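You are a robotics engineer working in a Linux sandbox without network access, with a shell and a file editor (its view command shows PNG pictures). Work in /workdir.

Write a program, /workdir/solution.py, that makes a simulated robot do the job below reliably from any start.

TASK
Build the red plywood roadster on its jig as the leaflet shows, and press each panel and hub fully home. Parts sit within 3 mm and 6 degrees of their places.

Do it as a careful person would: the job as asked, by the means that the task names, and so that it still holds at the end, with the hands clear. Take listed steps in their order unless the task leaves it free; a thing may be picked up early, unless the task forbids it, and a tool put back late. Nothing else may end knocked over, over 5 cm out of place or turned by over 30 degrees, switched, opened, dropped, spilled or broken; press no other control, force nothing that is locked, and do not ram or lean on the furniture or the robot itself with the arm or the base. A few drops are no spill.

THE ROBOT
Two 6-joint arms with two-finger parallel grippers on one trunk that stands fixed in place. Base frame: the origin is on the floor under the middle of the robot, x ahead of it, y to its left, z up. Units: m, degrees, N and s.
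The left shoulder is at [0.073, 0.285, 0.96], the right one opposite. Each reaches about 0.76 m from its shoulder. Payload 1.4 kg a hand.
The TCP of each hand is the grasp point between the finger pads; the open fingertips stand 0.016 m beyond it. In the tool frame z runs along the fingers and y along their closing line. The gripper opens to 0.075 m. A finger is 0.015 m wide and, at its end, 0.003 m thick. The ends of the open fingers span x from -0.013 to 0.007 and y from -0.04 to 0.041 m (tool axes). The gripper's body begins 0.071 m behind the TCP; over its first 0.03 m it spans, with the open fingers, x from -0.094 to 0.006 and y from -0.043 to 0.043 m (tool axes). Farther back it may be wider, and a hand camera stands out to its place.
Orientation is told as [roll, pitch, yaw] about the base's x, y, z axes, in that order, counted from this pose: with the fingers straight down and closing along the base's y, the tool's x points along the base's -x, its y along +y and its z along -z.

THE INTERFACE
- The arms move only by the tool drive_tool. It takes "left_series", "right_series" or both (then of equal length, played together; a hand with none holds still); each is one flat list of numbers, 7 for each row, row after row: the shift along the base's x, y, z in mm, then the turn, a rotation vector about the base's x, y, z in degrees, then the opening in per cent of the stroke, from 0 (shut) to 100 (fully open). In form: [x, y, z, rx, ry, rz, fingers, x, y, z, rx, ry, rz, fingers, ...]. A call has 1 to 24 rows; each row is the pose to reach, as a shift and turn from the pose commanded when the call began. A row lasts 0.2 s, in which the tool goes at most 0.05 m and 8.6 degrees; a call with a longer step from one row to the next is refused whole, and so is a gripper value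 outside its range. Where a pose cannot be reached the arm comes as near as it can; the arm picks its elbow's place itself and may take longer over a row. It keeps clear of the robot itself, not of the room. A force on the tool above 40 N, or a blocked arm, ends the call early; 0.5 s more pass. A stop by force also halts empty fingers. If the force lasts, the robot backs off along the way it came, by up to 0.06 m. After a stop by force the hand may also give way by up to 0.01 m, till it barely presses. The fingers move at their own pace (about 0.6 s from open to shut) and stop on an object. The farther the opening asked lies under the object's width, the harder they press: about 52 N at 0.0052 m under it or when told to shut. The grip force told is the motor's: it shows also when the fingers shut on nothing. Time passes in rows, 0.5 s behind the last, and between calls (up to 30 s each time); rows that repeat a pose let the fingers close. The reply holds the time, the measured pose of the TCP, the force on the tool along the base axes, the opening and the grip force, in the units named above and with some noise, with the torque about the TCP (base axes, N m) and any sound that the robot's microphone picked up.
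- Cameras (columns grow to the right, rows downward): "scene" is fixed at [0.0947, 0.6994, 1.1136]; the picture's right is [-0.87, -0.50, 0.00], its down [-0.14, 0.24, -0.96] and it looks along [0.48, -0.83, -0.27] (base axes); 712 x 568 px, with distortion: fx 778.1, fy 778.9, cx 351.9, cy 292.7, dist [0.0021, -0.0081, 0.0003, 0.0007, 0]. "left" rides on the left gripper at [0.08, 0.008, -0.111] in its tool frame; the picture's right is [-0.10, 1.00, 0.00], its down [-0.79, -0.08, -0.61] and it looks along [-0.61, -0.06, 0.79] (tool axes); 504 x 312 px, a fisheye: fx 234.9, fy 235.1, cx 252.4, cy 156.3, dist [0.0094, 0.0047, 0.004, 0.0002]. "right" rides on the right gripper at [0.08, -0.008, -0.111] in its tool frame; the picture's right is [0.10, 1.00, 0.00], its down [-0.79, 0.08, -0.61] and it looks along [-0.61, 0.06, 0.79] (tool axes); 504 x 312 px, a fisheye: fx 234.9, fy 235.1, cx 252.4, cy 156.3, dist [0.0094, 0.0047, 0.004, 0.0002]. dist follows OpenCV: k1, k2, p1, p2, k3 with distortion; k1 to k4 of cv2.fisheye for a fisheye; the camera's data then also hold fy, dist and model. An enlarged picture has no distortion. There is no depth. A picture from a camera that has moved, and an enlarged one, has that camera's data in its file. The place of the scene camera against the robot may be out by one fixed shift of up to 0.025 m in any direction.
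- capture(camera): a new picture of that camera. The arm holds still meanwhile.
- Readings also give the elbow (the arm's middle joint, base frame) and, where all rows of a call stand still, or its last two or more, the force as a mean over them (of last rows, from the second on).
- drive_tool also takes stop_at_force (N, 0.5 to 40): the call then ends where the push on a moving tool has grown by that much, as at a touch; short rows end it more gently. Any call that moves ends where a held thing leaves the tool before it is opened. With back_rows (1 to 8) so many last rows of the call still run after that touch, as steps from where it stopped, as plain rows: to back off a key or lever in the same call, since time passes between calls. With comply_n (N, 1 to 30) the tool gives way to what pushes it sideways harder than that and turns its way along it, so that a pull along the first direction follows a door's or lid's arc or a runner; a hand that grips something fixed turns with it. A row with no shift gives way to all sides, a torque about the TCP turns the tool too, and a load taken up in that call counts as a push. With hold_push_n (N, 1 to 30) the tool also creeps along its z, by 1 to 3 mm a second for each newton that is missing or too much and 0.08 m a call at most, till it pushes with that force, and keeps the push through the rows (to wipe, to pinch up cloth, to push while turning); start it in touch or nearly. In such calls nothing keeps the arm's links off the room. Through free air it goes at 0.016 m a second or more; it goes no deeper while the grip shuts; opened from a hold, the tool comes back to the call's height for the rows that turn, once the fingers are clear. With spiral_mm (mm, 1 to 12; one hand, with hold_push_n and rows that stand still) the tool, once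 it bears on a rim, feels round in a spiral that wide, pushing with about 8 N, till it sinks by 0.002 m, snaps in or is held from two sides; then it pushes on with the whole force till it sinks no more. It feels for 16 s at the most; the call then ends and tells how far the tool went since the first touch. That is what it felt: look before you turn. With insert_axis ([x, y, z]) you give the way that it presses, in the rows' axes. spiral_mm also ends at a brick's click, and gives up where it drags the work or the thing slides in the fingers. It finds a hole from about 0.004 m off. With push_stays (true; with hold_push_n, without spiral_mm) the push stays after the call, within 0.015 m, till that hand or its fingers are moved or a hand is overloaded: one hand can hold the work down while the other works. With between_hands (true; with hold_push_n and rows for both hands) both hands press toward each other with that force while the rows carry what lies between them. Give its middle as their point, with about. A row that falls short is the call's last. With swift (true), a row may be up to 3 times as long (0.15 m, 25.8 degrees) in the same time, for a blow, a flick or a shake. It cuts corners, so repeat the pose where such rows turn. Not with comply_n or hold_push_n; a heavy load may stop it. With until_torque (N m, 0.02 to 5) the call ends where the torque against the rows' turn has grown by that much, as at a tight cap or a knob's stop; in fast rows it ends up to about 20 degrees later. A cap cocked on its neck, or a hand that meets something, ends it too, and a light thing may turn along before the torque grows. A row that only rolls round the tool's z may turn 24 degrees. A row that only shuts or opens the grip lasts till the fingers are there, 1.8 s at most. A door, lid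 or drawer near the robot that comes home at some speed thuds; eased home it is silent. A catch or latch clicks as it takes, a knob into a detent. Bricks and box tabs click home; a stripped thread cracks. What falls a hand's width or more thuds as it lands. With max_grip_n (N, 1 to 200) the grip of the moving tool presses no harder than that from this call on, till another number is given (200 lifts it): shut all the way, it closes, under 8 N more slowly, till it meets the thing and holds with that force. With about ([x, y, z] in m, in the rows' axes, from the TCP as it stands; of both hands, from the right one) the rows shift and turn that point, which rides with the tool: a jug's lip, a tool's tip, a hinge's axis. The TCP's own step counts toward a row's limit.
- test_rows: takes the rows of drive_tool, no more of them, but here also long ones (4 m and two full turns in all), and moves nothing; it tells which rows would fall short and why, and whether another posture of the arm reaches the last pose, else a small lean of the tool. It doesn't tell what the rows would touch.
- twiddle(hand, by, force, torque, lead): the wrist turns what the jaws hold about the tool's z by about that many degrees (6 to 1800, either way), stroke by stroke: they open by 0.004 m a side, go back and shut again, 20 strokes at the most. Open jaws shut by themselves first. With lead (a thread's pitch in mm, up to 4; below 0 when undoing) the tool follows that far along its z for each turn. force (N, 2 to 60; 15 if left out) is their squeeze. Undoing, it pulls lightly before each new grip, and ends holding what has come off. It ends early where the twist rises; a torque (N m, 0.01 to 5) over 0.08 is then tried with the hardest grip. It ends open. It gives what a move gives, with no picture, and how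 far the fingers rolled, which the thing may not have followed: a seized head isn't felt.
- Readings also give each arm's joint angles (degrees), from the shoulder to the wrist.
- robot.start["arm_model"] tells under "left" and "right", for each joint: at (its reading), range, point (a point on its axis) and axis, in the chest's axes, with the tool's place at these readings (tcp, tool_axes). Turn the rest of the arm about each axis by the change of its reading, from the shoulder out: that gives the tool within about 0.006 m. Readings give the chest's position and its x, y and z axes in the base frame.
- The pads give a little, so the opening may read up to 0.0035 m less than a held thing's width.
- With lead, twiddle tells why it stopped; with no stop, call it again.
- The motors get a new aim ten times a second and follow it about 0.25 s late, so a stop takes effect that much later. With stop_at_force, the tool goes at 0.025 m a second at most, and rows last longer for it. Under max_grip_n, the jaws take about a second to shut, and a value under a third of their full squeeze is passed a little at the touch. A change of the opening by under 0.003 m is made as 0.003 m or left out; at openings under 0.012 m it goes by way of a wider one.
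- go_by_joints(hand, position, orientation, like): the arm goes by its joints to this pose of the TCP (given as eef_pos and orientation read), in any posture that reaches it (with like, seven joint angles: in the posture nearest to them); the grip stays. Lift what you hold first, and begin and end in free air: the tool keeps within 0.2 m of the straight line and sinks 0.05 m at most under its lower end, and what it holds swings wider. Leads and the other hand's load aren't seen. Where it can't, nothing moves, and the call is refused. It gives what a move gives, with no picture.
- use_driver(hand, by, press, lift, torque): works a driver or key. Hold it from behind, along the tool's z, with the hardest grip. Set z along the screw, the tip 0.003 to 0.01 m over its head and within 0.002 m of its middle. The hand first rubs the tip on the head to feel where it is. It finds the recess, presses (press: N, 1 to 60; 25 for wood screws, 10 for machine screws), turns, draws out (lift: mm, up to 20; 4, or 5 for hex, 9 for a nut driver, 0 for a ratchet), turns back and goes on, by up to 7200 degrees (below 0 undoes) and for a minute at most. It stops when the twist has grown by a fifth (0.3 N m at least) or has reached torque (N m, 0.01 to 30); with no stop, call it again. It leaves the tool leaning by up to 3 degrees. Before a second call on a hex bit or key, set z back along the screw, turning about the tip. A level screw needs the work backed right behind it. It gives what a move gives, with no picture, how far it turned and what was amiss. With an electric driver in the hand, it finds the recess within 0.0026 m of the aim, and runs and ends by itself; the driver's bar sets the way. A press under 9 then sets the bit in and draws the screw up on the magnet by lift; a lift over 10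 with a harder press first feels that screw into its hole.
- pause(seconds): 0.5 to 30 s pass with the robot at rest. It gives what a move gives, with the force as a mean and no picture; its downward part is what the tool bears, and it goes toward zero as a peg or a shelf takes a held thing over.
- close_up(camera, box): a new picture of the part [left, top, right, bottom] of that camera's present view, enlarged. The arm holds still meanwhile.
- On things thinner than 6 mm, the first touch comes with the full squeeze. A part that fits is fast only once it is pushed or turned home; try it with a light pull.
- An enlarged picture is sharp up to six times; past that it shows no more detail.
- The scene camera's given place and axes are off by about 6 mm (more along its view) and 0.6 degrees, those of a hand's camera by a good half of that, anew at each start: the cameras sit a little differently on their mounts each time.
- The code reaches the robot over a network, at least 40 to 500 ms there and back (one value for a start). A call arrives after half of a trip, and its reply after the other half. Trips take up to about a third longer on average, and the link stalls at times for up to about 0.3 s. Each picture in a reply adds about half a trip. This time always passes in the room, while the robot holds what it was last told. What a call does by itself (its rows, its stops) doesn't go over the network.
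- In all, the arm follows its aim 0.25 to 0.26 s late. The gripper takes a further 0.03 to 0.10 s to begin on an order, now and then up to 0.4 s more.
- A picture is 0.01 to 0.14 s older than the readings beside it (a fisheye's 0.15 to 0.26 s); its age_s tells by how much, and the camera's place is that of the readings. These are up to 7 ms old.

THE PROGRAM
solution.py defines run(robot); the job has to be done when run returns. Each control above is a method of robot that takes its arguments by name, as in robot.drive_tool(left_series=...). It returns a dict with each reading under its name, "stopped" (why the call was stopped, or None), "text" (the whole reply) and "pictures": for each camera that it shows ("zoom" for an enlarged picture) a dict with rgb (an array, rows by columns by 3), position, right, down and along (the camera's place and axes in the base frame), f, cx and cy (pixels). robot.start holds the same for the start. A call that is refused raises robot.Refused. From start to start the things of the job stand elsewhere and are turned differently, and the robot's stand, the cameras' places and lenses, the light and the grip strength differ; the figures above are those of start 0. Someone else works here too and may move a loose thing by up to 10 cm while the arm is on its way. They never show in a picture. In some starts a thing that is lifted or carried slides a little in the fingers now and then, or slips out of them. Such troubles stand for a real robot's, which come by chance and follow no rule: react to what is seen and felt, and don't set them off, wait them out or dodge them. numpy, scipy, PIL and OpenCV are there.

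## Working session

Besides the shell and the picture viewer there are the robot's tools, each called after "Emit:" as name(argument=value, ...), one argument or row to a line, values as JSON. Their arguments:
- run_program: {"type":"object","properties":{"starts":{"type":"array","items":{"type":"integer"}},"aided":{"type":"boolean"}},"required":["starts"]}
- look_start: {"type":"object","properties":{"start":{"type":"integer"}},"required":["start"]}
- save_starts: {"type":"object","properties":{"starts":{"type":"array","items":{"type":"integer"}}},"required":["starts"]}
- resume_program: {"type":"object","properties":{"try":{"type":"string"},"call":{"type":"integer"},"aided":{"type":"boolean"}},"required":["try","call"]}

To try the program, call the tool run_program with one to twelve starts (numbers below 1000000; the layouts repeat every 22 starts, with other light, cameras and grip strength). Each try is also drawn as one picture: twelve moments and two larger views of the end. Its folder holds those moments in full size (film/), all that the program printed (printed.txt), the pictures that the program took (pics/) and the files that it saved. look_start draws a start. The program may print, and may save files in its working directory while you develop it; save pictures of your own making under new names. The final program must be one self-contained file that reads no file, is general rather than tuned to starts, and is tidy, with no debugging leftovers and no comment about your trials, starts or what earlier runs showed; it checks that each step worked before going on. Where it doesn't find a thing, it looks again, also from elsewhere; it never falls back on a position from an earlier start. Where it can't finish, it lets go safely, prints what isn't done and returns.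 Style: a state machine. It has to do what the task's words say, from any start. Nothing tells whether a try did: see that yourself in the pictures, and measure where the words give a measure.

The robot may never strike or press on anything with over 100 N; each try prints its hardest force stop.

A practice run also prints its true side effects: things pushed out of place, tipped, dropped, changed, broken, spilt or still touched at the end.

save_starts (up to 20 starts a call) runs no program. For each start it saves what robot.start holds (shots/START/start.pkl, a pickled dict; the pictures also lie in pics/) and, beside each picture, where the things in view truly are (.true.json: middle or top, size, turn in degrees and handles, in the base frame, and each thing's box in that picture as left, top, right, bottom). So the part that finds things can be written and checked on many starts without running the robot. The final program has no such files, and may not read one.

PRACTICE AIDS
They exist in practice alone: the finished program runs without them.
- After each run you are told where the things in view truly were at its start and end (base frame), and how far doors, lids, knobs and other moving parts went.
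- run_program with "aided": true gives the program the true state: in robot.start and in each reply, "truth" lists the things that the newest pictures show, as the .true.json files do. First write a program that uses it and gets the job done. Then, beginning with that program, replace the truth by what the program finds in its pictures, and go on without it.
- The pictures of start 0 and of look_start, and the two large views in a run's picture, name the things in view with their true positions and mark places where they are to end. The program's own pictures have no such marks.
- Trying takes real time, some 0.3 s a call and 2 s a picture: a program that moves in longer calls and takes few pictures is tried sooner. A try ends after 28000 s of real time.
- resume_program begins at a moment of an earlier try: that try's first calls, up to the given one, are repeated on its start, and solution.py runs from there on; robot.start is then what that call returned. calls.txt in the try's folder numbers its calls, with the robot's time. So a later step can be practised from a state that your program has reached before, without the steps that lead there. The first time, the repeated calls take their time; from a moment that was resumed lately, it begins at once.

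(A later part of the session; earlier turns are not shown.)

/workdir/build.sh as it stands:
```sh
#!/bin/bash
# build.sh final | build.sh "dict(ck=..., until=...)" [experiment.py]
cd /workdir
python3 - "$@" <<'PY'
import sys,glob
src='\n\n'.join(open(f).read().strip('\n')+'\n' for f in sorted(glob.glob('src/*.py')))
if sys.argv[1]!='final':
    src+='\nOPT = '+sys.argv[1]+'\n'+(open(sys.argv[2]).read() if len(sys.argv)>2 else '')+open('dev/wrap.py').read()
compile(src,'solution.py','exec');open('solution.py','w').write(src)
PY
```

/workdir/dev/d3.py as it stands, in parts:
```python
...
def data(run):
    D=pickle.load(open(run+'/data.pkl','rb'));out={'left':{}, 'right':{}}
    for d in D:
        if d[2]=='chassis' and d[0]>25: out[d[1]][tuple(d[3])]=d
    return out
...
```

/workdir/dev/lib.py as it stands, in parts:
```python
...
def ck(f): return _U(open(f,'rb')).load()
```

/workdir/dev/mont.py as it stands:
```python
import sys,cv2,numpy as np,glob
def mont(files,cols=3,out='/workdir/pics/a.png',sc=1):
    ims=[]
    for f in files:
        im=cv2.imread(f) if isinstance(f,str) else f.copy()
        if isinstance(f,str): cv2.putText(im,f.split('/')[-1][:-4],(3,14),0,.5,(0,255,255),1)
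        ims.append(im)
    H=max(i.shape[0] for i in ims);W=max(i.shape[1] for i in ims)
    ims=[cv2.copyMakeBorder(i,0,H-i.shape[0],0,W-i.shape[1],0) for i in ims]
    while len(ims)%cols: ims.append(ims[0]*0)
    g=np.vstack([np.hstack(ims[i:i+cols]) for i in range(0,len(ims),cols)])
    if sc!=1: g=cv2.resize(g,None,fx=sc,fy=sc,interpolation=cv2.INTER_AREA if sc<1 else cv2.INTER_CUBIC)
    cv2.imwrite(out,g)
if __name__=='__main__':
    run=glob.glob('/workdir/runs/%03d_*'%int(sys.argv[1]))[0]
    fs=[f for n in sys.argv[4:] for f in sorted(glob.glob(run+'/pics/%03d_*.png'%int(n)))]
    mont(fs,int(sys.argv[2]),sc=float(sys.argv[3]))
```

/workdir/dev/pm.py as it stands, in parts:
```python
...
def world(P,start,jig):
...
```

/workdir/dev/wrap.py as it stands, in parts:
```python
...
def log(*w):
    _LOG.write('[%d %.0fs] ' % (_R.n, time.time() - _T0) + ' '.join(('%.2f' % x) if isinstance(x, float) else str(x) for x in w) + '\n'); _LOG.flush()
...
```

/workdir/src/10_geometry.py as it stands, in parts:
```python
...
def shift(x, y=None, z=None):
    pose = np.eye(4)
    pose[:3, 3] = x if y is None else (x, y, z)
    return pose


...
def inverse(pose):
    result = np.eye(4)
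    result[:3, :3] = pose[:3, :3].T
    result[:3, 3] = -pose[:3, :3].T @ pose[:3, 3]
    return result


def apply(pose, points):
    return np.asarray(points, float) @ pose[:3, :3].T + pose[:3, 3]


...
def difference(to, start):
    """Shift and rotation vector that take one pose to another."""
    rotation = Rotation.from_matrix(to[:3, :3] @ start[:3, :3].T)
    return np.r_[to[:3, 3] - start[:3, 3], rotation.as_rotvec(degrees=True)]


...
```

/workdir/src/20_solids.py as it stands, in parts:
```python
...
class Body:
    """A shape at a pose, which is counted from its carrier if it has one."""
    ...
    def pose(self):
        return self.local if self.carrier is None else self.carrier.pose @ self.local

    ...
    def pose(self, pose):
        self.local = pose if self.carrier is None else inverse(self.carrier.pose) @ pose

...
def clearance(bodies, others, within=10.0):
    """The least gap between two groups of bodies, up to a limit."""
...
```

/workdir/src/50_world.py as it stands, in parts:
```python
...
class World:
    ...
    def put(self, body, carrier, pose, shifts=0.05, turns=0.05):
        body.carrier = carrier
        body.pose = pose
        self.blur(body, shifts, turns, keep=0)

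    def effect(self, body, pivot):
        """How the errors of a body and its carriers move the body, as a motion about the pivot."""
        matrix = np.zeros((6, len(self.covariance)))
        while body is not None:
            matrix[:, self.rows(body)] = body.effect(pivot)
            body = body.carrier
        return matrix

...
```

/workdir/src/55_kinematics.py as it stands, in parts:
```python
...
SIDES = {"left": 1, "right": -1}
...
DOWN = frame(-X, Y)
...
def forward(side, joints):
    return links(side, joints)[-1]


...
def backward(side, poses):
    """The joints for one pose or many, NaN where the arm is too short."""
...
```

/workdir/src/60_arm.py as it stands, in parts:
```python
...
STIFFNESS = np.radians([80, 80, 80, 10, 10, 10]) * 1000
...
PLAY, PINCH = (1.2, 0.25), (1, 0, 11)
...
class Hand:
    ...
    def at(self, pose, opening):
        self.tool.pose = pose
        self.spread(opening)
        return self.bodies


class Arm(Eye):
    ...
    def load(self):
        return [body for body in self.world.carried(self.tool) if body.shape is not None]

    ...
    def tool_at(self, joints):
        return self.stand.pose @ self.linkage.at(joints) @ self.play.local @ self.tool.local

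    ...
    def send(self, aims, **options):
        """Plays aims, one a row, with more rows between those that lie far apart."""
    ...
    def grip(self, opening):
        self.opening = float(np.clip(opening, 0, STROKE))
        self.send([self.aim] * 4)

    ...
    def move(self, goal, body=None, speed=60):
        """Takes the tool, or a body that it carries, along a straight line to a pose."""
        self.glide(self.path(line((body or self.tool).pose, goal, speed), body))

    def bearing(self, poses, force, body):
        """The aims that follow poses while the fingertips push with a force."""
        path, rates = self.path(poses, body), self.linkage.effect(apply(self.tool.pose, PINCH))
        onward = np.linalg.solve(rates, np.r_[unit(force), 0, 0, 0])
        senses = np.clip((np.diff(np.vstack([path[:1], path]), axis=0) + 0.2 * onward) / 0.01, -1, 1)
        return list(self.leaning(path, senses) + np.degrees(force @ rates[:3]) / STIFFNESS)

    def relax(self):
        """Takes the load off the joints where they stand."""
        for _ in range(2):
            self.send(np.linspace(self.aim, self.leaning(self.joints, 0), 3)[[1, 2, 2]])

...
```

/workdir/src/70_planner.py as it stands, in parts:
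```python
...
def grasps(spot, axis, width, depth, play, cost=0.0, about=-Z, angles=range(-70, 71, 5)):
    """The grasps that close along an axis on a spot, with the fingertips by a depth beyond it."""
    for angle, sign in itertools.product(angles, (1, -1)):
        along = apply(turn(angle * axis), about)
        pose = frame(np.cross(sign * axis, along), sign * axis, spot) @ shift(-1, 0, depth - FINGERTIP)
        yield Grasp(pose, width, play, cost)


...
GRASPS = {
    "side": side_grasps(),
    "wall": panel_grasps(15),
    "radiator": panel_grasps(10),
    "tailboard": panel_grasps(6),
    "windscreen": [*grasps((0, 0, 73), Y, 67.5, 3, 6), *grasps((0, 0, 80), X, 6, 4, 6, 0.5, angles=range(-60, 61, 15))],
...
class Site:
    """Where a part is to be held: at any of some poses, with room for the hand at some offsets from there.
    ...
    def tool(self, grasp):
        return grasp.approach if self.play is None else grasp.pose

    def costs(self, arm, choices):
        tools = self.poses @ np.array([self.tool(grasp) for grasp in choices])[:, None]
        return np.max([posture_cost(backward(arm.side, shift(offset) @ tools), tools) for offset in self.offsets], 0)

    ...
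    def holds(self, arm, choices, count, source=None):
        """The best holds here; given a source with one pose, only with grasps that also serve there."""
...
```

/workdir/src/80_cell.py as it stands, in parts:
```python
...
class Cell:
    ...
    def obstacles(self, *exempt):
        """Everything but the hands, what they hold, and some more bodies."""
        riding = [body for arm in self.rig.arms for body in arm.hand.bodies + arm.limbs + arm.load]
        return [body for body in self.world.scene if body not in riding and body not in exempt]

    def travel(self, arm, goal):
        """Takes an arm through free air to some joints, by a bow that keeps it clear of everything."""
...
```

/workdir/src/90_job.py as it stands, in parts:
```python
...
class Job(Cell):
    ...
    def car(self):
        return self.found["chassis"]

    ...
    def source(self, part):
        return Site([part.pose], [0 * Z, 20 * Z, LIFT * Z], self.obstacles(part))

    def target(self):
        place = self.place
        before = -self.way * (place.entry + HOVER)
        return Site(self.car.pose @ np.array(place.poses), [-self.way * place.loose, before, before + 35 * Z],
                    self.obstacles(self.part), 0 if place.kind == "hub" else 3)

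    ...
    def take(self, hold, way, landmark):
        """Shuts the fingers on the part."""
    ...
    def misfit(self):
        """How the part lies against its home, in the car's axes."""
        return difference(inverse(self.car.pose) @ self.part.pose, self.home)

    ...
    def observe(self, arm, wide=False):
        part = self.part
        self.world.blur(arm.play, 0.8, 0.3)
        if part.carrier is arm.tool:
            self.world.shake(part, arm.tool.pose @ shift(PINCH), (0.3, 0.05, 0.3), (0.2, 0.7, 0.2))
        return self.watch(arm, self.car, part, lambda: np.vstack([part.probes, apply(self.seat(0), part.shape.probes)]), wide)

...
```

View /tmp/m.png

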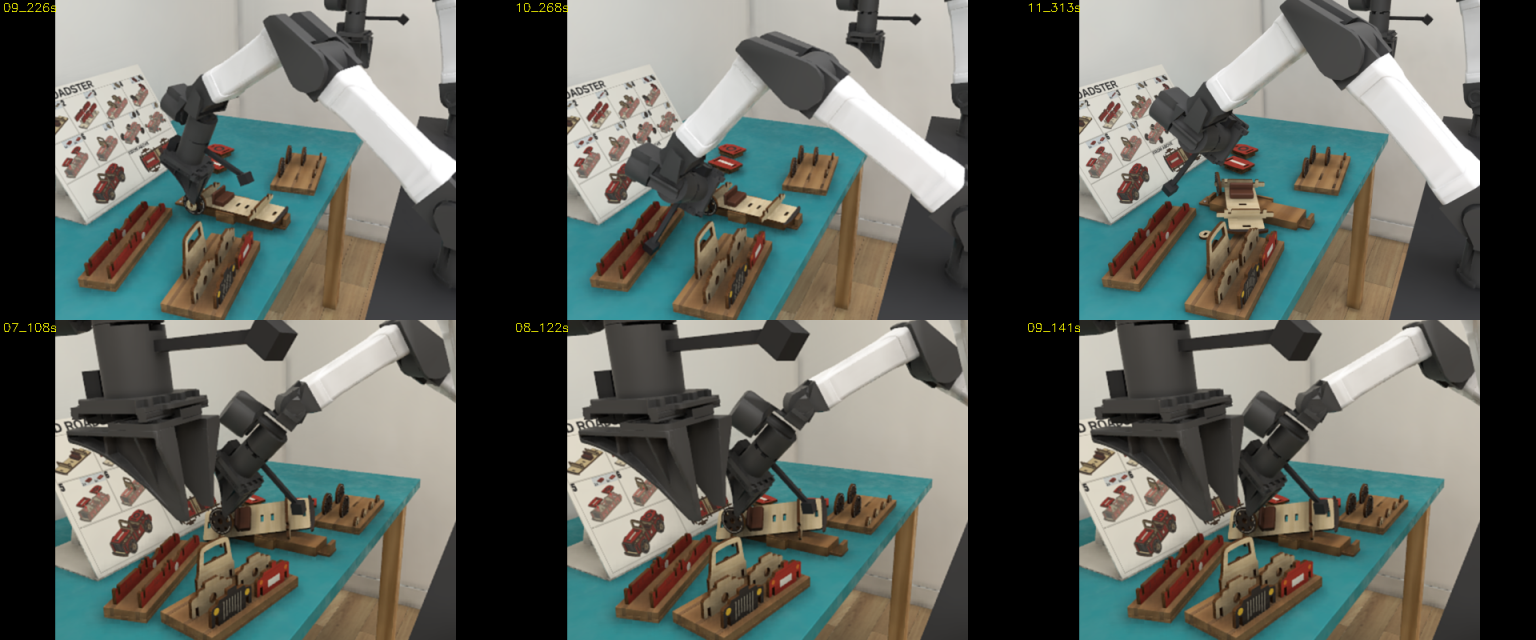

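```bash
cd /workdir/dev; cat > d7.py <<'E'
from lib import *
D=pickle.load(open('/workdir/runs/023_start11/data.pkl','rb'))
for d in D:
    if d[2]=='send' and (130<=d[0]<=134 or 486<=d[0]<=493):
        n,a,_,q0,aims,q,F=d; s=SIDES[a]; k=np.abs(aims-q0).sum(1).argmax()
        T=forward(s,q)
        print(n,a,'q',q.round(0),'dq',(aims[k]-q0).round(1),'tcp',T[:3,3].round(),'z',T[:3,2],'x',T[:3,0])
for n in range(20):
    print(n,(pickle.load(open('/workdir/shots/%d/start.pkl'%n,'rb'))['pictures']['scene']['position']*1000).round(),end='; ')
E
python3 d7.py; grep -E 'STATE|==|servo|BAD' ../runs/023_start11/log.txt | sed -n '/right side/,/insert right/p' | cut -c1-140 | head -40;  grep see ../runs/023_start0/log.txt | sed -n '/^\[41 /,/^\[58 /p' | cut -c1-100
```

```text
132 right q [ 43.  22. 130.  -2. 116.  37.] dq [ 0.   3.8  2.7  3.9 -2.8 -0.1] tcp [369. -82. 798.] z [ 0.64 -0.02 -0.77] x [-0.77  0.01 -0.64]
133 right q [ 43.  22. 130.  -3. 116.  37.] dq [ 0.   5.1  3.7  6.6 -4.2 -0. ] tcp [369. -82. 797.] z [ 0.64 -0.02 -0.77] x [-0.77  0.01 -0.64]
487 right q [36. 39. 87. 47. 96. 37.] dq [-0.1  4.5  2.4 -1.5  0.3 -0. ] tcp [389. -50. 823.] z [ 0.16 -0.02 -0.99] x [-0.99  0.03 -0.16]
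488 right q [36. 39. 87. 47. 96. 37.] dq [-0.   5.9  3.2 -1.6  0.5  0. ] tcp [390. -51. 824.] z [ 0.16 -0.02 -0.99] x [-0.99  0.03 -0.16]
489 right q [36. 39. 88. 47. 96. 37.] dq [-0.   7.4  4.1 -1.6  0.7  0. ] tcp [390. -51. 824.] z [ 0.16 -0.02 -0.99] x [-0.99  0.03 -0.17]
490 right q [36. 39. 88. 46. 97. 37.] dq [-0.   8.8  4.9 -1.6  0.9  0. ] tcp [390. -51. 824.] z [ 0.17 -0.02 -0.99] x [-0.99  0.03 -0.17]
491 right q [36. 39. 88. 46. 97. 37.] dq [ 0.  10.2  5.7 -1.6  1.   0. ] tcp [390. -51. 823.] z [ 0.17 -0.02 -0.99] x [-0.99  0.03 -0.17]
0 [  95.  699. 1114.]; 1 [ 137.  820. 1228.]; 2 [ -93. 1144. 1404.]; 3 [ 293.  784. 1188.]; 4 [ 286.  942. 1130.]; 5 [ 311. -933. 1065.]; 6 [ 320.  889. 1080.]; 7 [ 258. -824. 1114.]; 8 [  65. -804. 1193.]; 9 [ -12.  808. 1150.]; 10 [-472. -835. 1304.]; 11 [ 156. -866. 1236.]; 12 [  38. -734. 1148.]; 13 [ 207.  901. 1232.]; 14 [ 213. -690. 1089.]; 15 [  72.  355. 2146.]; 16 [ 358. -932. 1226.]; 17 [ 254. 1156. 1410.]; 18 [ 358.  842. 1224.]; 19 [ 402. -859. 1213.]; [70 122s] == right side 20.20 ['left', 'right', 'right']
[70 122s] STATE pick right side t=106
[74 127s]   see side rack S q0.00 s0 m4 BAD [0. 0. 0. 0. 0. 0.]
[74 127s]   see side S q0.00 s0 m0 BAD [0. 0. 0. 0. 0. 0.]
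[78 130s]   servo l [ 3.4  0.5  2.7 -0.2 -1.   0.1] -> [ 0.5  0.9  1.4 -0.3 -0.1  0.1] n 2
[80 132s]   see side rack S q0.00 s0 m5 BAD [0. 0. 0. 0. 0. 0.]
[80 132s]   see side S q0.00 s0 m0 BAD [0. 0. 0. 0. 0. 0.]
[84 136s]   servo l [-1.4  0.3 -3.  -0.3  0.1 -0. ] -> [ 0.8  0.2  0.7 -0.4 -0.   0. ] n 3
[85 137s] == width 52.60 53.60
[87 143s] STATE carry right side t=138
[88 144s]   see side S q0.00 s0 m0 BAD [0. 0. 0. 0. 0. 0.]
[89 145s] STATE hand_over right side t=138
[100 169s]   servo r [-1.1  1.3 -0.9 -0.1 -0.3 -0. ] -> [-1.1  1.3 -0.9 -0.1 -0.3 -0. ] n 0
[104 175s]   servo r [ 1.5  0.2 -0.3 -0.1 -0.1 -0. ] -> [-0.5  0.6 -0.6 -0.   0.3  0.3] n 1
[105 177s] == width 5.00 6
[109 191s] STATE carry right side t=185
[111 193s] STATE offer right side t=185
[120 212s]   servo r [ 1.5  0.5  1.5 -0.  -0.5 -0. ] -> [ 0.2  0.4  0.9 -0.  -0.3 -0.1] n 1
[122 214s]   servo r [ 0.3 -0.6  0.2 -0.1 -0.1 -0.2] -> [ 0.3 -0.6  0.2 -0.1 -0.1 -0.2] n 0
[122 214s] STATE insert right side t=204
[131 228s] STATE press right side t=213
[132 232s] == push 10 False [ 0.5 -0.8  1.2 -0.3 -0.7 -0. ] 5.00
[133 235s] == push 15 False [ 0.6 -0.6  1.4 -0.1 -0.9 -0. ] 5.00
[135 238s] == push 20 False [ 0.9  0.   2.1 -0.1 -1.2 -0. ] 5.00
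[137 241s] == push 25 False [ 2.  -1.5  2.3  0.1 -1.5 -0.2] 5.00
[139 244s] == push 30 False [ 2.5 -1.1  2.8  0.2 -1.8 -0.2] 5.00
[141 248s] == push 35 False [ 2.3 -0.7  2.7  0.2 -1.8 -0.2] 5.00
[141 248s] STATE let_go right side t=230
[144 252s]   see chassis S q0.52 s735 m19 BAD [ 0.2 -0.1 -0.  -0.   0.  -0. ]
[147 256s] STATE check right side t=239
[150 259s] == final right side True False [ 0.7  0.   1.2  0.   0.8 -0.1]
[150 259s] STATE choose right side t=239
[150 259s] == rear wall 4.00 ['right', 'right']
[150 259s] STATE pick rear wall t=239
[157 267s]   servo r [-1.9 -1.2 -2.3 -0.7  0.1 -0. ] -> [-1.9 -1.2 -2.3 -0.7  0.1 -0. ] n 0
[159 270s]   see panel rack S q0.30 s527 m3 BAD [-0.  -0.3  0.1 -0.  -0.   0. ]
[168 280s]   servo r [ 0.   2.1 -0.6 -0.  -0.1  0.1] -> [-0.7 -1.7 -1.8 -0.5  0.3  0. ] n 8
[169 281s] == width 28.80 30
[171 286s] STATE carry rear wall t=280
[173 287s] STATE offer rear wall t=280
[41 62s]   see wheel S q0.85 s242 m0  [ 0.5  0.4 -0.1 -0.1 -0.   0.2]
[42 63s]   see wheel Z q0.70 s70 m1  [ 0.   0.6  0.6  0.  -0.  -0.1]
[45 72s]   see chassis F q0.07 s229 m3 BAD [ 1.3  2.  -1.8  0.1 -0.   0.2]
[45 72s]   see wheel F q0.53 s32 m3  [ 0.3 -0.2  0.2 -0.2 -0.4 -0. ]
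[46 73s]   see chassis S q0.05 s398 m0 BAD [-0.  -0.1 -0.1 -0.   0.  -0. ]
[46 73s]   see wheel S q0.80 s527 m10  [-5.5 -1.  -6.7 -0.8  0.7 -0.3]
[47 74s]   see chassis Z q0.05 s286 m3 BAD [ 1.  -1.4 -0.3 -0.1 -0.2  0.1]
[47 74s]   see wheel Z q0.62 s68 m4  [ 0.2 -0.1 -0.2 -0.2  0.  -0.3]
[49 79s]   see chassis S q0.03 s343 m1 BAD [-0.  -0.1 -0.  -0.   0.  -0. ]
[49 79s]   see wheel S q0.76 s491 m2  [-1.2  1.5  0.6  0.   0.   0.2]
[50 80s]   see chassis Z q0.01 s262 m0 BAD [ 0.1  0.1  0.   0.  -0.1 -0. ]
[50 80s]   see wheel Z q0.70 s72 m1  [ 0.  -0.1 -0.1  0.1  0.  -0.1]
[56 89s]   see chassis S q0.04 s347 m0 BAD [ 0.  -0.1 -0.   0.  -0.  -0. ]
[56 89s]   see wheel S q0.76 s493 m0  [-0.2  0.6  0.2  0.  -0.  -0.1]
[57 90s]   see chassis Z q0.01 s227 m0 BAD [ 0.3 -0.1 -0.1  0.  -0.  -0. ]
[57 90s]   see wheel Z q0.71 s72 m1  [ 0.   0.1 -0.   0.1  0.   0. ]
[64 104s]   see chassis S q0.04 s350 m0 BAD [-0.  -0.1 -0.  -0.  -0.   0. ]
[64 104s]   see wheel S q0.75 s501 m1  [-0.7  1.2 -0.7 -0.  -0.   0.1]
[65 105s]   see chassis Z q0.01 s262 m0 BAD [ 0.3 -0.5  0.1 -0.   0.1  0.1]
[65 105s]   see wheel Z q0.70 s72 m0  [ 0.2  0.1 -0.1  0.1 -0.  -0. ]
[68 113s]   see chassis S q0.04 s344 m0 BAD [ 0.  0.  0.  0. -0. -0.]
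[68 113s]   see wheel S q0.75 s496 m3  [ 0.2  1.2  1.7  0.3 -0.2  0.1]
[69 114s]   see chassis Z q0.01 s262 m1 BAD [-0.3  0.5 -0.  -0.  -0.  -0. ]
[69 115s]   see wheel Z q0.70 s73 m0  [ 0.1  0.  -0.2  0.1  0.   0. ]
[72 123s]   see chassis S q0.04 s350 m0 BAD [-0.  -0.1 -0.  -0.  -0.   0. ]
[72 123s]   see wheel S q0.76 s500 m0  [-0.3  0.2  0.3  0.   0.1 -0. ]
[73 124s]   see chassis Z q0.01 s264 m0 BAD [-0.1  0.   0.2 -0.1  0.   0. ]
[73 124s]   see wheel Z q0.67 s78 m0  [ 0.3  0.1 -0.1  0.1 -0.   0. ]
[76 132s]   see chassis S q0.04 s349 m0 BAD [ 0.  0.  0.  0. -0.  0.]
[76 132s]   see wheel S q0.76 s495 m0  [-0.4  0.5  0.3  0.  -0.   0.1]
[77 133s]   see chassis Z q0.02 s268 m1 BAD [-0.2  0.5  0.2 -0.  -0.1 -0. ]
[77 133s]   see wheel Z q0.69 s72 m0  [ 0.3 -0.  -0.1 -0.  -0.  -0. ]
[80 142s]   see chassis S q0.04 s360 m0 BAD [ 0. -0.  0. -0. -0.  0.]
[80 142s]   see wheel S q0.77 s489 m0  [-0.5  0.1 -0.1 -0.1  0.   0.1]
[81 143s]   see chassis Z q0.02 s263 m0 BAD [ 0.   0.   0.4 -0.1  0.1  0.1]
[81 144s]   see wheel Z q0.69 s75 m0  [ 0.2 -0.  -0.  -0.  -0.  -0. ]
[84 152s]   see chassis S q0.03 s331 m0 BAD [ 0. -0.  0.  0. -0.  0.]
[84 153s]   see wheel S q0.75 s508 m0  [-0.4  0.6  0.1 -0.  -0.1  0.1]
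[85 153s]   see chassis Z q0.02 s264 m0 BAD [-0.2  0.2 -0.2  0.1 -0.  -0. ]
[85 154s]   see wheel Z q0.69 s70 m0  [ 0.1  0.  -0.1 -0.  -0.  -0. ]
[88 162s]   see chassis S q0.04 s332 m0 BAD [ 0. -0.  0. -0. -0. -0.]
[88 162s]   see wheel S q0.74 s508 m0  [-0.1  0.2  0.1 -0.1  0.  -0. ]
[89 163s]   see chassis Z q0.02 s249 m0 BAD [-0.   0.1  0.3 -0.1 -0.   0. ]
[89 163s]   see wheel Z q0.73 s63 m0  [ 0. -0.  0. -0. -0. -0.]
[92 172s]   see chassis S q0.06 s314 m0 BAD [-0. -0.  0. -0.  0. -0.]
[92 172s]   see wheel S q0.75 s505 m1  [-1.   0.8  0.3  0.  -0.   0.1]
[93 173s]   see chassis Z q0.02 s243 m0 BAD [ 0.1 -0.5 -0.1 -0.   0.1  0. ]
[93 173s]   see wheel Z q0.72 s64 m0  [-0.   0.   0.1 -0.  -0.   0. ]
[95 177s]   see chassis S q0.05 s321 m0 BAD [-0.  -0.1  0.  -0.  -0.  -0. ]
[95 177s]   see wheel S q0.73 s518 m3  [-1.3  1.3 -1.4  0.1  0.3  0.2]
[96 178s]   see chassis Z q0.02 s250 m0 BAD [ 0.1 -0.3  0.2 -0.1  0.   0.1]
[96 178s]   see wheel Z q0.69 s67 m1  [ 0.2  0.   0.1  0.1 -0.1 -0. ]
[99 182s]   see chassis S q0.05 s315 m0 BAD [-0. -0.  0.  0.  0. -0.]
[99 182s]   see wheel S q0.74 s501 m3  [-0.2 -1.7  0.1 -0.4  0.1 -0.2]
[100 183s]   see chassis Z q0.02 s245 m2 BAD [ 0.2 -0.7  0.5 -0.1  0.2  0.1]
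[100 183s]   see wheel Z q0.69 s68 m0  [ 0.2  0.  -0.1  0.  -0.   0. ]
[103 187s]   see chassis F q0.06 s239 m1 BAD [ 0.9  1.   0.6  0.  -0.2  0.1]
[103 187s]   see wheel F q0.13 s41 m8 BAD [-2.8  2.6 -4.  -1.6  0.2  0.3]
[104 188s]   see chassis S q0.05 s773 m0 BAD [-0. -0. -0.  0.  0. -0.]
[104 188s]   see wheel S q0.06 s493 m1 BAD [-0.   0.5 -1.2  0.3  0.3  0.3]
[105 189s]   see chassis Z q0.02 s398 m2 BAD [ 0.2  1.8  0.9  0.2 -0.2 -0.1]
[105 190s]   see wheel Z q0.05 s149 m3 BAD [-1.9  2.7 -1.2  0.2  0.5  0.5]
```

```bash
cd /workdir/dev; grep -E '==|gate|heard' ../runs/023_start3/log.txt | head -14 | cut -c1-140; cat > d9.py <<'E'
from lib import *
_,j=ck(sorted(glob.glob('/workdir/runs/023_start3/ck*_end.pkl'))[0])
p=j.part; print(p.name,p.pose.round(2))
S,T=j.source(p),j.target()
for a in j.rig.arms:
    print(a.name,'src',[round(h.cost,1) for h in S.holds(a,GRASPS[p.name],3)],'tgt',[round(h.cost,1) for h in T.holds(a,GRASPS[p.name],3)])
a=j.rig.arms[1]
c=T.costs(a,GRASPS[p.name]); g=GRASPS[p.name][c[:,0].argmin()]
for o in T.obstacles: 
    d=clearance(a.ghost.at(T.poses[0]@shift(0,0,1)@g.pose,62),[o],5)
    if d<5: print(o.name,d,(inverse(j.car.pose)@o.pose)[:3,3])
_,j=ck('/workdir/runs/023_start0/ck0042.pkl')
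D=pickle.load(open('/workdir/runs/023_start0/data.pkl','rb'))
a=j.rig.arms[1]
for d in D:
    if d[2]=='send' and 42<d[0]<46:
        print(d[0],d[1],len(d[4]))
        for q in d[4]:
            t=a.tool_at(q); load=[Body(b.name,b.shape,b.local,a.ghost.tool) for b in a.load]
            bs=a.ghost.at(t,6)+load
            k=min((clearance([b],[o],40),b.name,o.name) for b in bs for o in j.obstacles())
            print(q.round(),t[:3,3].round(),'%.0f'%k[0],k[1:])
E
python3 d9.py
```

```text
[25 39s] == left side 3.60 ['left', 'left']
[45 57s] == width 5.50 6
[64 97s]   gate 20 [-0.4  1.6 16.   0.4  0.   0.1] [-0.04  0.51  1.44]
[67 102s]   gate 11 [-0.4  0.2  5.3  0.1  0.3 -0. ] [ 0.64 -1.22  1.82]
[68 105s] !! drive_tool None ['heard: snap']
[70 107s]   gate end [-0.2  0.  -0.1  0.1  0.1 -0. ] [-0.01  1.05  6.31]
[79 118s] == final left side True True [-0.1  0.2 -0.1  0.2  0.1  0.1]
[79 118s] == right side 5.00 ['left', 'left']
[94 133s] == width 5.50 6
[118 178s]   gate 20 [-0.3  1.7 13.7  0.3 -0.2  0.2] [-2.93  3.74  1.48]
[121 184s]   gate 11 [-0.2  1.3  8.   0.5 -0.   0. ] [-2.38  1.82  1.81]
[124 189s]   gate end [ 0.2 -0.1  1.   0.3 -0.4 -0. ] [ 0.01 -1.64  6.68]
[125 193s] == push 10 False [-0.1 -0.4  0.9  0.5 -0.5 -0.2] 5.50
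[126 198s] == push 15 False [-0.2 -1.3  0.8  0.4 -0.6 -0.3] 5.50
rear deck [[   0.9     0.43    0.    616.27]
 [  -0.43    0.9     0.   -435.4 ]
 [  -0.     -0.      1.    756.94]
 [   0.      0.      0.      1.  ]]
left src [] tgt [np.float64(3.0), np.float64(3.0), np.float64(3.3)]
right src [] tgt [np.float64(1.5), np.float64(1.5), np.float64(1.5)]
44 right 20
[ -9.  26. 100.  56.  93.  80.] [ 409. -326.  859.] 40 ('finger', 'wheel')
[-17.  21. 101.  64.  90.  64.] [ 364. -354.  894.] 40 ('finger', 'chassis')
[-23.  16.  99.  71.  88.  47.] [ 334. -378.  932.] 40 ('finger', 'chassis')
[-26.  13.  96.  76.  87.  27.] [ 310. -394.  960.] 40 ('finger', 'chassis')
[-24.  16.  92.  78.  89.  14.] [ 311. -404.  958.] 40 ('finger', 'chassis')
[-20.  19.  88.  73.  91.  10.] [ 348. -406.  953.] 40 ('finger', 'chassis')
[-15.  22.  84.  71.  93.   5.] [ 377. -400.  951.] 40 ('finger', 'chassis')
[-11.  25.  80.  69.  95.   0.] [ 407. -389.  950.] 40 ('finger', 'chassis')
[-7. 28. 77. 67. 97. -4.] [ 437. -375.  950.] 40 ('finger', 'chassis')
[-2. 30. 73. 65. 99. -9.] [ 467. -356.  950.] 40 ('finger', 'chassis')
[  2.  33.  69.  63. 101. -14.] [ 495. -333.  952.] 40 ('finger', 'chassis')
[ 10.  39.  64.  57. 105.  -9.] [ 535. -271.  936.] 40 ('finger', 'chassis')
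[ 22.  47.  59.  47. 110.   2.] [ 570. -160.  902.] 40 ('finger', 'chassis')
[ 31.  54.  57.  38. 113.  16.] [572. -65. 867.] 27 ('wheel', 'chassis')
[ 38.  59.  56.  30. 116.  32.] [558.  18. 831.] 9 ('wheel', 'chassis')
[ 38.  59.  56.  30. 116.  32.] [558.  18. 831.] 9 ('wheel', 'chassis')
[ 38.  59.  56.  30. 116.  32.] [558.  18. 831.] 9 ('wheel', 'chassis')
[ 38.  59.  56.  30. 116.  32.] [558.  18. 831.] 9 ('wheel', 'chassis')
[ 38.  58.  57.  32. 115.  31.] [555.  13. 839.] 8 ('wheel', 'chassis')
[ 38.  58.  57.  32. 115.  31.] [555.  13. 839.] 8 ('wheel', 'chassis')
```

```bash
cd /workdir && cat > dev/e14.py <<'E'
def st(job,arm,tag):
    job.observe(arm); m=job.misfit(); log('==',tag,'seen',m.round(1),'z at axles',[round(float(m[2]-np.radians(m[4])*x),2) for x in (-70,70)],'F',arm.force,'w',arm.width)
def experiment(job):
    arm=job.route[0].arm;job.rig.snapped=False
    for F in (4,7,10,13,16,19):
        a=arm.bearing([arm.tool.pose],-F*Z,None)[0]
        k=np.arange(16)[:,None]
        w=2.5*np.sin(2*np.pi*k/np.array([5.3,8,4]))*np.minimum(1,(15-k)/3)
        arm.send([a]*2+list(a+np.c_[np.zeros((16,3)),w])); st(job,arm,'F%d'%F)
        if job.rig.snapped: break
E
./build.sh "dict(ck='/workdir/runs/019_start3/ck0134.pkl', quiet=1)" dev/e14.py
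```

```text
(no output)
```

Emit:
resume_program(
  try="019_start3",
  call=134,
)

```text
start 3: the program ran to its end; ended at 208 s after 16 calls; force stops 0; side effects: big side is still touched; picture: runs/024_start3/film.png
truly, at the start (base frame, m): black road wheel middle [0.39, -0.28, 0.775], turned -100.0 degrees; black road wheel middle [0.375, -0.368, 0.775], turned -100.0 degrees; black road wheel middle [0.432, -0.286, 0.775], turned -100.0 degrees; black road wheel middle [0.417, -0.375, 0.775], turned -100.0 degrees; red body side middle [0.539, 0.185, 0.767], turned -154.0 degrees; red body side middle [0.577, 0.204, 0.767], turned -154.0 degrees; black radiator middle [0.352, 0.206, 0.775], turned -100.0 degrees; red tailboard middle [0.335, 0.108, 0.775], turned -100.0 degrees; pale cross wall middle [0.39, 0.2, 0.775], turned -100.0 degrees; pale cross wall middle [0.372, 0.101, 0.775], turned -100.0 degrees; big windscreen middle [0.425, 0.143, 0.791], turned -100.0 degrees; striped engine cover middle [0.523, -0.329, 0.757], turned -109.0 degrees; red rear deck middle [0.607, -0.444, 0.757], turned -116.0 degrees; pale hub middle [0.356, -0.228, 0.76], turned 80.0 degrees; pale hub middle [0.346, -0.287, 0.76], turned 80.0 degrees; pale hub middle [0.336, -0.347, 0.76], turned 80.0 degrees
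truly, at the end (base frame, m): black road wheel middle [0.39, -0.28, 0.775], turned -100.0 degrees; black road wheel middle [0.375, -0.368, 0.775], turned -100.0 degrees; black road wheel middle [0.432, -0.286, 0.775], turned -100.0 degrees; black road wheel middle [0.417, -0.375, 0.775], turned -100.0 degrees; red body side middle [0.464, -0.068, 0.788], turned -90.0 degrees; red body side middle [0.465, -0.134, 0.787], turned -90.0 degrees; black radiator middle [0.352, 0.206, 0.775], turned -100.0 degrees; red tailboard middle [0.335, 0.108, 0.775], turned -100.0 degrees; pale cross wall middle [0.39, 0.2, 0.775], turned -100.0 degrees; pale cross wall middle [0.372, 0.101, 0.775], turned -100.0 degrees; big windscreen middle [0.425, 0.143, 0.791], turned -100.0 degrees; striped engine cover middle [0.523, -0.329, 0.757], turned -109.0 degrees; red rear deck middle [0.607, -0.444, 0.757], turned -116.0 degrees; pale hub middle [0.356, -0.228, 0.76], turned 80.0 degrees; pale hub middle [0.346, -0.287, 0.76], turned 80.0 degrees; pale hub middle [0.336, -0.347, 0.76], turned 80.0 degrees
<run_path>.Trouble: the left arm stopped: stopped in row 18 (left hand): the arm was blocked; the commanded pose is now the measured one
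calls 150 real 49 sim 208.4
```

```bash
cd /workdir && grep -E '==|!!|Error' runs/024_start3/log.txt | cut -c1-200
```

```text
[137 8s] == F4 seen [ 0.2 -0.2  0.8  0.1 -0.5 -0. ] z at axles [0.18, 1.38] F [ 0.8 -1.5  9.7] w 5.50
[140 17s] == F7 seen [ 0.2 -0.2  0.8 -0.  -0.5  0. ] z at axles [0.18, 1.48] F [-3.   1.6 10.6] w 5.50
[143 26s] == F10 seen [ 0.2 -0.3  0.9 -1.2 -0.5 -0.1] z at axles [0.31, 1.54] F [ 0.2  0.3 14.4] w 5.50
[146 34s] == F13 seen [ 0.2 -0.4  0.8 -1.  -0.4  0. ] z at axles [0.21, 1.31] F [ 1.9 -1.9 17.3] w 5.50
[149 43s] == F16 seen [ 0.2 -0.4  0.7 -0.8 -0.4 -0. ] z at axles [0.25, 1.2] F [-2.4  2.9 19. ] w 5.50
[150 49s] !! drive_tool stopped in row 18 (left hand): the arm was blocked; the commanded pose is now the measured one ['stopped in row 18 (left hand): the arm was blocked; the commanded pose is now t
```

```bash
cd /workdir && cat > dev/e14.py <<'E'
def st(job,arm,tag):
    job.observe(arm); m=job.misfit(); log('==',tag,'seen',m.round(1),'z at axles',[round(float(m[2]-np.radians(m[4])*x),2) for x in (-70,70)],'F',arm.force,'grasp',difference(inverse(job.part.local),job.route[0].grasp.pose).round(1))
def experiment(job):
    arm=job.route[0].arm;job.rig.snapped=False
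    for F,M in ((4,.3),(7,.3),(7,.6),(10,.6),(13,.6),(13,0),(16,.3),(18,.3)):
        a=arm.bearing([arm.tool.pose],-F*Z,None)[0]
        rates=arm.linkage.effect(apply(arm.tool.pose,PINCH))
        a=a+M*1000*rates[4]/STIFFNESS
        arm.send([a]*4); st(job,arm,'F%d M%.1f'%(F,M))
        if job.rig.snapped: break
E
./build.sh "dict(ck='/workdir/runs/019_start3/ck0134.pkl', quiet=1)" dev/e14.py
```

```text
(no output)
```

Emit:
resume_program(
  try="019_start3",
  call=134,
)

```text
start 3: the program ran to its end; ended at 194 s after 19 calls; force stops 0; side effects: big side is still touched; picture: runs/025_start3/film.png
truly, at the start (base frame, m): black road wheel middle [0.39, -0.28, 0.775], turned -100.0 degrees; black road wheel middle [0.375, -0.368, 0.775], turned -100.0 degrees; black road wheel middle [0.432, -0.286, 0.775], turned -100.0 degrees; black road wheel middle [0.417, -0.375, 0.775], turned -100.0 degrees; red body side middle [0.539, 0.185, 0.767], turned -154.0 degrees; red body side middle [0.577, 0.204, 0.767], turned -154.0 degrees; black radiator middle [0.352, 0.206, 0.775], turned -100.0 degrees; red tailboard middle [0.335, 0.108, 0.775], turned -100.0 degrees; pale cross wall middle [0.39, 0.2, 0.775], turned -100.0 degrees; pale cross wall middle [0.372, 0.101, 0.775], turned -100.0 degrees; big windscreen middle [0.425, 0.143, 0.791], turned -100.0 degrees; striped engine cover middle [0.523, -0.329, 0.757], turned -109.0 degrees; red rear deck middle [0.607, -0.444, 0.757], turned -116.0 degrees; pale hub middle [0.356, -0.228, 0.76], turned 80.0 degrees; pale hub middle [0.346, -0.287, 0.76], turned 80.0 degrees; pale hub middle [0.336, -0.347, 0.76], turned 80.0 degrees
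truly, at the end (base frame, m): black road wheel middle [0.39, -0.28, 0.775], turned -100.0 degrees; black road wheel middle [0.375, -0.368, 0.775], turned -100.0 degrees; black road wheel middle [0.432, -0.286, 0.775], turned -100.0 degrees; black road wheel middle [0.417, -0.375, 0.775], turned -100.0 degrees; red body side middle [0.464, -0.067, 0.788], turned -90.0 degrees; red body side middle [0.464, -0.133, 0.787], turned -90.0 degrees; black radiator middle [0.352, 0.206, 0.775], turned -100.0 degrees; red tailboard middle [0.335, 0.108, 0.775], turned -100.0 degrees; pale cross wall middle [0.39, 0.2, 0.775], turned -100.0 degrees; pale cross wall middle [0.372, 0.101, 0.775], turned -100.0 degrees; big windscreen middle [0.425, 0.143, 0.791], turned -100.0 degrees; striped engine cover middle [0.523, -0.329, 0.757], turned -109.0 degrees; red rear deck middle [0.607, -0.444, 0.757], turned -116.0 degrees; pale hub middle [0.356, -0.228, 0.76], turned 80.0 degrees; pale hub middle [0.346, -0.287, 0.76], turned 80.0 degrees; pale hub middle [0.336, -0.347, 0.76], turned 80.0 degrees
<run_path>.Trouble: the left arm stopped: stopped in row 4 (left hand): the arm was blocked; the commanded pose is now the measured one
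calls 153 real 28 sim 193.4
```

```bash
cd /workdir && grep -E '==|!!|Error' runs/025_start3/log.txt | cut -c1-200
```

```text
[137 4s] == F4 M0.3 seen [ 0.1 -0.2  0.7  0.1 -0.4  0. ] z at axles [0.22, 1.24] F [ 1.65 -3.27 10.15] grasp [-1.   0.1 -1.   0.4 -1.7 -0.8]
[140 8s] == F7 M0.3 seen [ 0.2 -0.2  0.7  0.1 -0.4  0. ] z at axles [0.19, 1.23] F [-1.85  2.11 10.83] grasp [-1.   0.1 -1.   0.4 -1.7 -0.8]
[143 12s] == F7 M0.6 seen [ 0.1 -0.2  0.8  0.  -0.4 -0. ] z at axles [0.27, 1.33] F [-0.13  0.4  11.94] grasp [-1.   0.1 -1.   0.4 -1.7 -0.8]
[146 16s] == F10 M0.6 seen [ 0.2 -0.2  0.7  0.  -0.5 -0. ] z at axles [0.14, 1.3] F [-1.03  1.63 14.12] grasp [-1.   0.1 -1.   0.4 -1.7 -0.8]
[149 21s] == F13 M0.6 seen [ 0.1 -0.3  0.6 -0.6 -0.4  0. ] z at axles [0.13, 1.04] F [-0.3   0.47 16.94] grasp [-1.   0.1 -1.   0.4 -1.7 -0.8]
[152 25s] == F13 M0.0 seen [-0.  -0.5  0.9 -1.9 -0.4 -0.1] z at axles [0.37, 1.43] F [-0.53  0.23 16.61] grasp [-0.9  0.1 -1.2  0.3 -1.6 -0.8]
[153 28s] !! drive_tool stopped in row 4 (left hand): the arm was blocked; the commanded pose is now the measured one ['stopped in row 4 (left hand): the arm was blocked; the commanded pose is now the
```

```bash
cd /workdir && cat > dev/e14.py <<'E'
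def st(job,arm,tag):
    job.observe(arm); m=job.misfit(); log('==',tag,'seen',m.round(1),'z at axles',[round(float(m[2]-np.radians(m[4])*x),2) for x in (-70,70)],'F',arm.force)
def free(job,arm):
    arm.relax(); arm.grip(14); job.world.put(job.part,job.car,job.part.pose,.5,.5); arm.move(shift(0,0,45)@arm.tool.pose); st(job,arm,'free')
def experiment(job):
    arm=job.route[0].arm;job.rig.snapped=False
    free(job,arm); job.travel(arm,backward(1,shift(330,340,1100)@DOWN)); arm=job.rig.arms[1]
    for x,z,top in ((61,26,11),(-54,26,11),(0,24,26)):
        site=Site([job.part.pose],[0*Z,20*Z,45*Z],job.obstacles(job.part))
        hold=site.holds(arm,list(grasps((x,0,z),Y,6,6,6)),1)[0]
        job.take(hold,-Z,job.car)
        for F in range(2,top+1,3):
            arm.send([arm.bearing([arm.tool.pose],-F*Z,None)[0]]*4); st(job,arm,'x%d F%d'%(x,F))
            if job.rig.snapped: return
        free(job,arm)
E
sed -i 's/grasp.approach/getattr(grasp,"approach",grasp.pose)/' /dev/null; ./build.sh "dict(ck='/workdir/runs/019_start3/ck0134.pkl', quiet=1)" dev/e14.py
```

```text
sed: couldn't edit /dev/null: not a regular file
```

Emit:
resume_program(
  try="019_start3",
  call=134,
)

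```text
start 3: the program ran to its end; ended at 185 s after 6 calls; force stops 0; side effects: none; picture: runs/026_start3/film.png
truly, at the start (base frame, m): black road wheel middle [0.39, -0.28, 0.775], turned -100.0 degrees; black road wheel middle [0.375, -0.368, 0.775], turned -100.0 degrees; black road wheel middle [0.432, -0.286, 0.775], turned -100.0 degrees; black road wheel middle [0.417, -0.375, 0.775], turned -100.0 degrees; red body side middle [0.539, 0.185, 0.767], turned -154.0 degrees; red body side middle [0.577, 0.204, 0.767], turned -154.0 degrees; black radiator middle [0.352, 0.206, 0.775], turned -100.0 degrees; red tailboard middle [0.335, 0.108, 0.775], turned -100.0 degrees; pale cross wall middle [0.39, 0.2, 0.775], turned -100.0 degrees; pale cross wall middle [0.372, 0.101, 0.775], turned -100.0 degrees; big windscreen middle [0.425, 0.143, 0.791], turned -100.0 degrees; striped engine cover middle [0.523, -0.329, 0.757], turned -109.0 degrees; red rear deck middle [0.607, -0.444, 0.757], turned -116.0 degrees; pale hub middle [0.356, -0.228, 0.76], turned 80.0 degrees; pale hub middle [0.346, -0.287, 0.76], turned 80.0 degrees; pale hub middle [0.336, -0.347, 0.76], turned 80.0 degrees
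truly, at the end (base frame, m): black road wheel middle [0.39, -0.28, 0.775], turned -100.0 degrees; black road wheel middle [0.375, -0.368, 0.775], turned -100.0 degrees; black road wheel middle [0.432, -0.286, 0.775], turned -100.0 degrees; black road wheel middle [0.417, -0.375, 0.775], turned -100.0 degrees; red body side middle [0.464, -0.066, 0.786], turned -90.0 degrees; red body side middle [0.464, -0.133, 0.787], turned -90.0 degrees; black radiator middle [0.352, 0.206, 0.775], turned -100.0 degrees; red tailboard middle [0.335, 0.108, 0.775], turned -100.0 degrees; pale cross wall middle [0.39, 0.2, 0.775], turned -100.0 degrees; pale cross wall middle [0.372, 0.101, 0.775], turned -100.0 degrees; big windscreen middle [0.425, 0.143, 0.791], turned -100.0 degrees; striped engine cover middle [0.523, -0.329, 0.757], turned -109.0 degrees; red rear deck middle [0.607, -0.444, 0.757], turned -116.0 degrees; pale hub middle [0.356, -0.228, 0.76], turned 80.0 degrees; pale hub middle [0.346, -0.287, 0.76], turned 80.0 degrees; pale hub middle [0.336, -0.347, 0.76], turned 80.0 degrees
<run_path>.Trouble: the left arm cannot reach that far
calls 140 real 8 sim 184.4
```

```bash
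cd /workdir && grep -E '==|!!|Error' runs/026_start3/log.txt | cut -c1-200
```

```text
[140 8s] == free seen [ 0.  -0.1  1.2  0.   0.8  0.1] z at axles [2.08, 0.23] F [ 3.9 -5.7  0.1]
```

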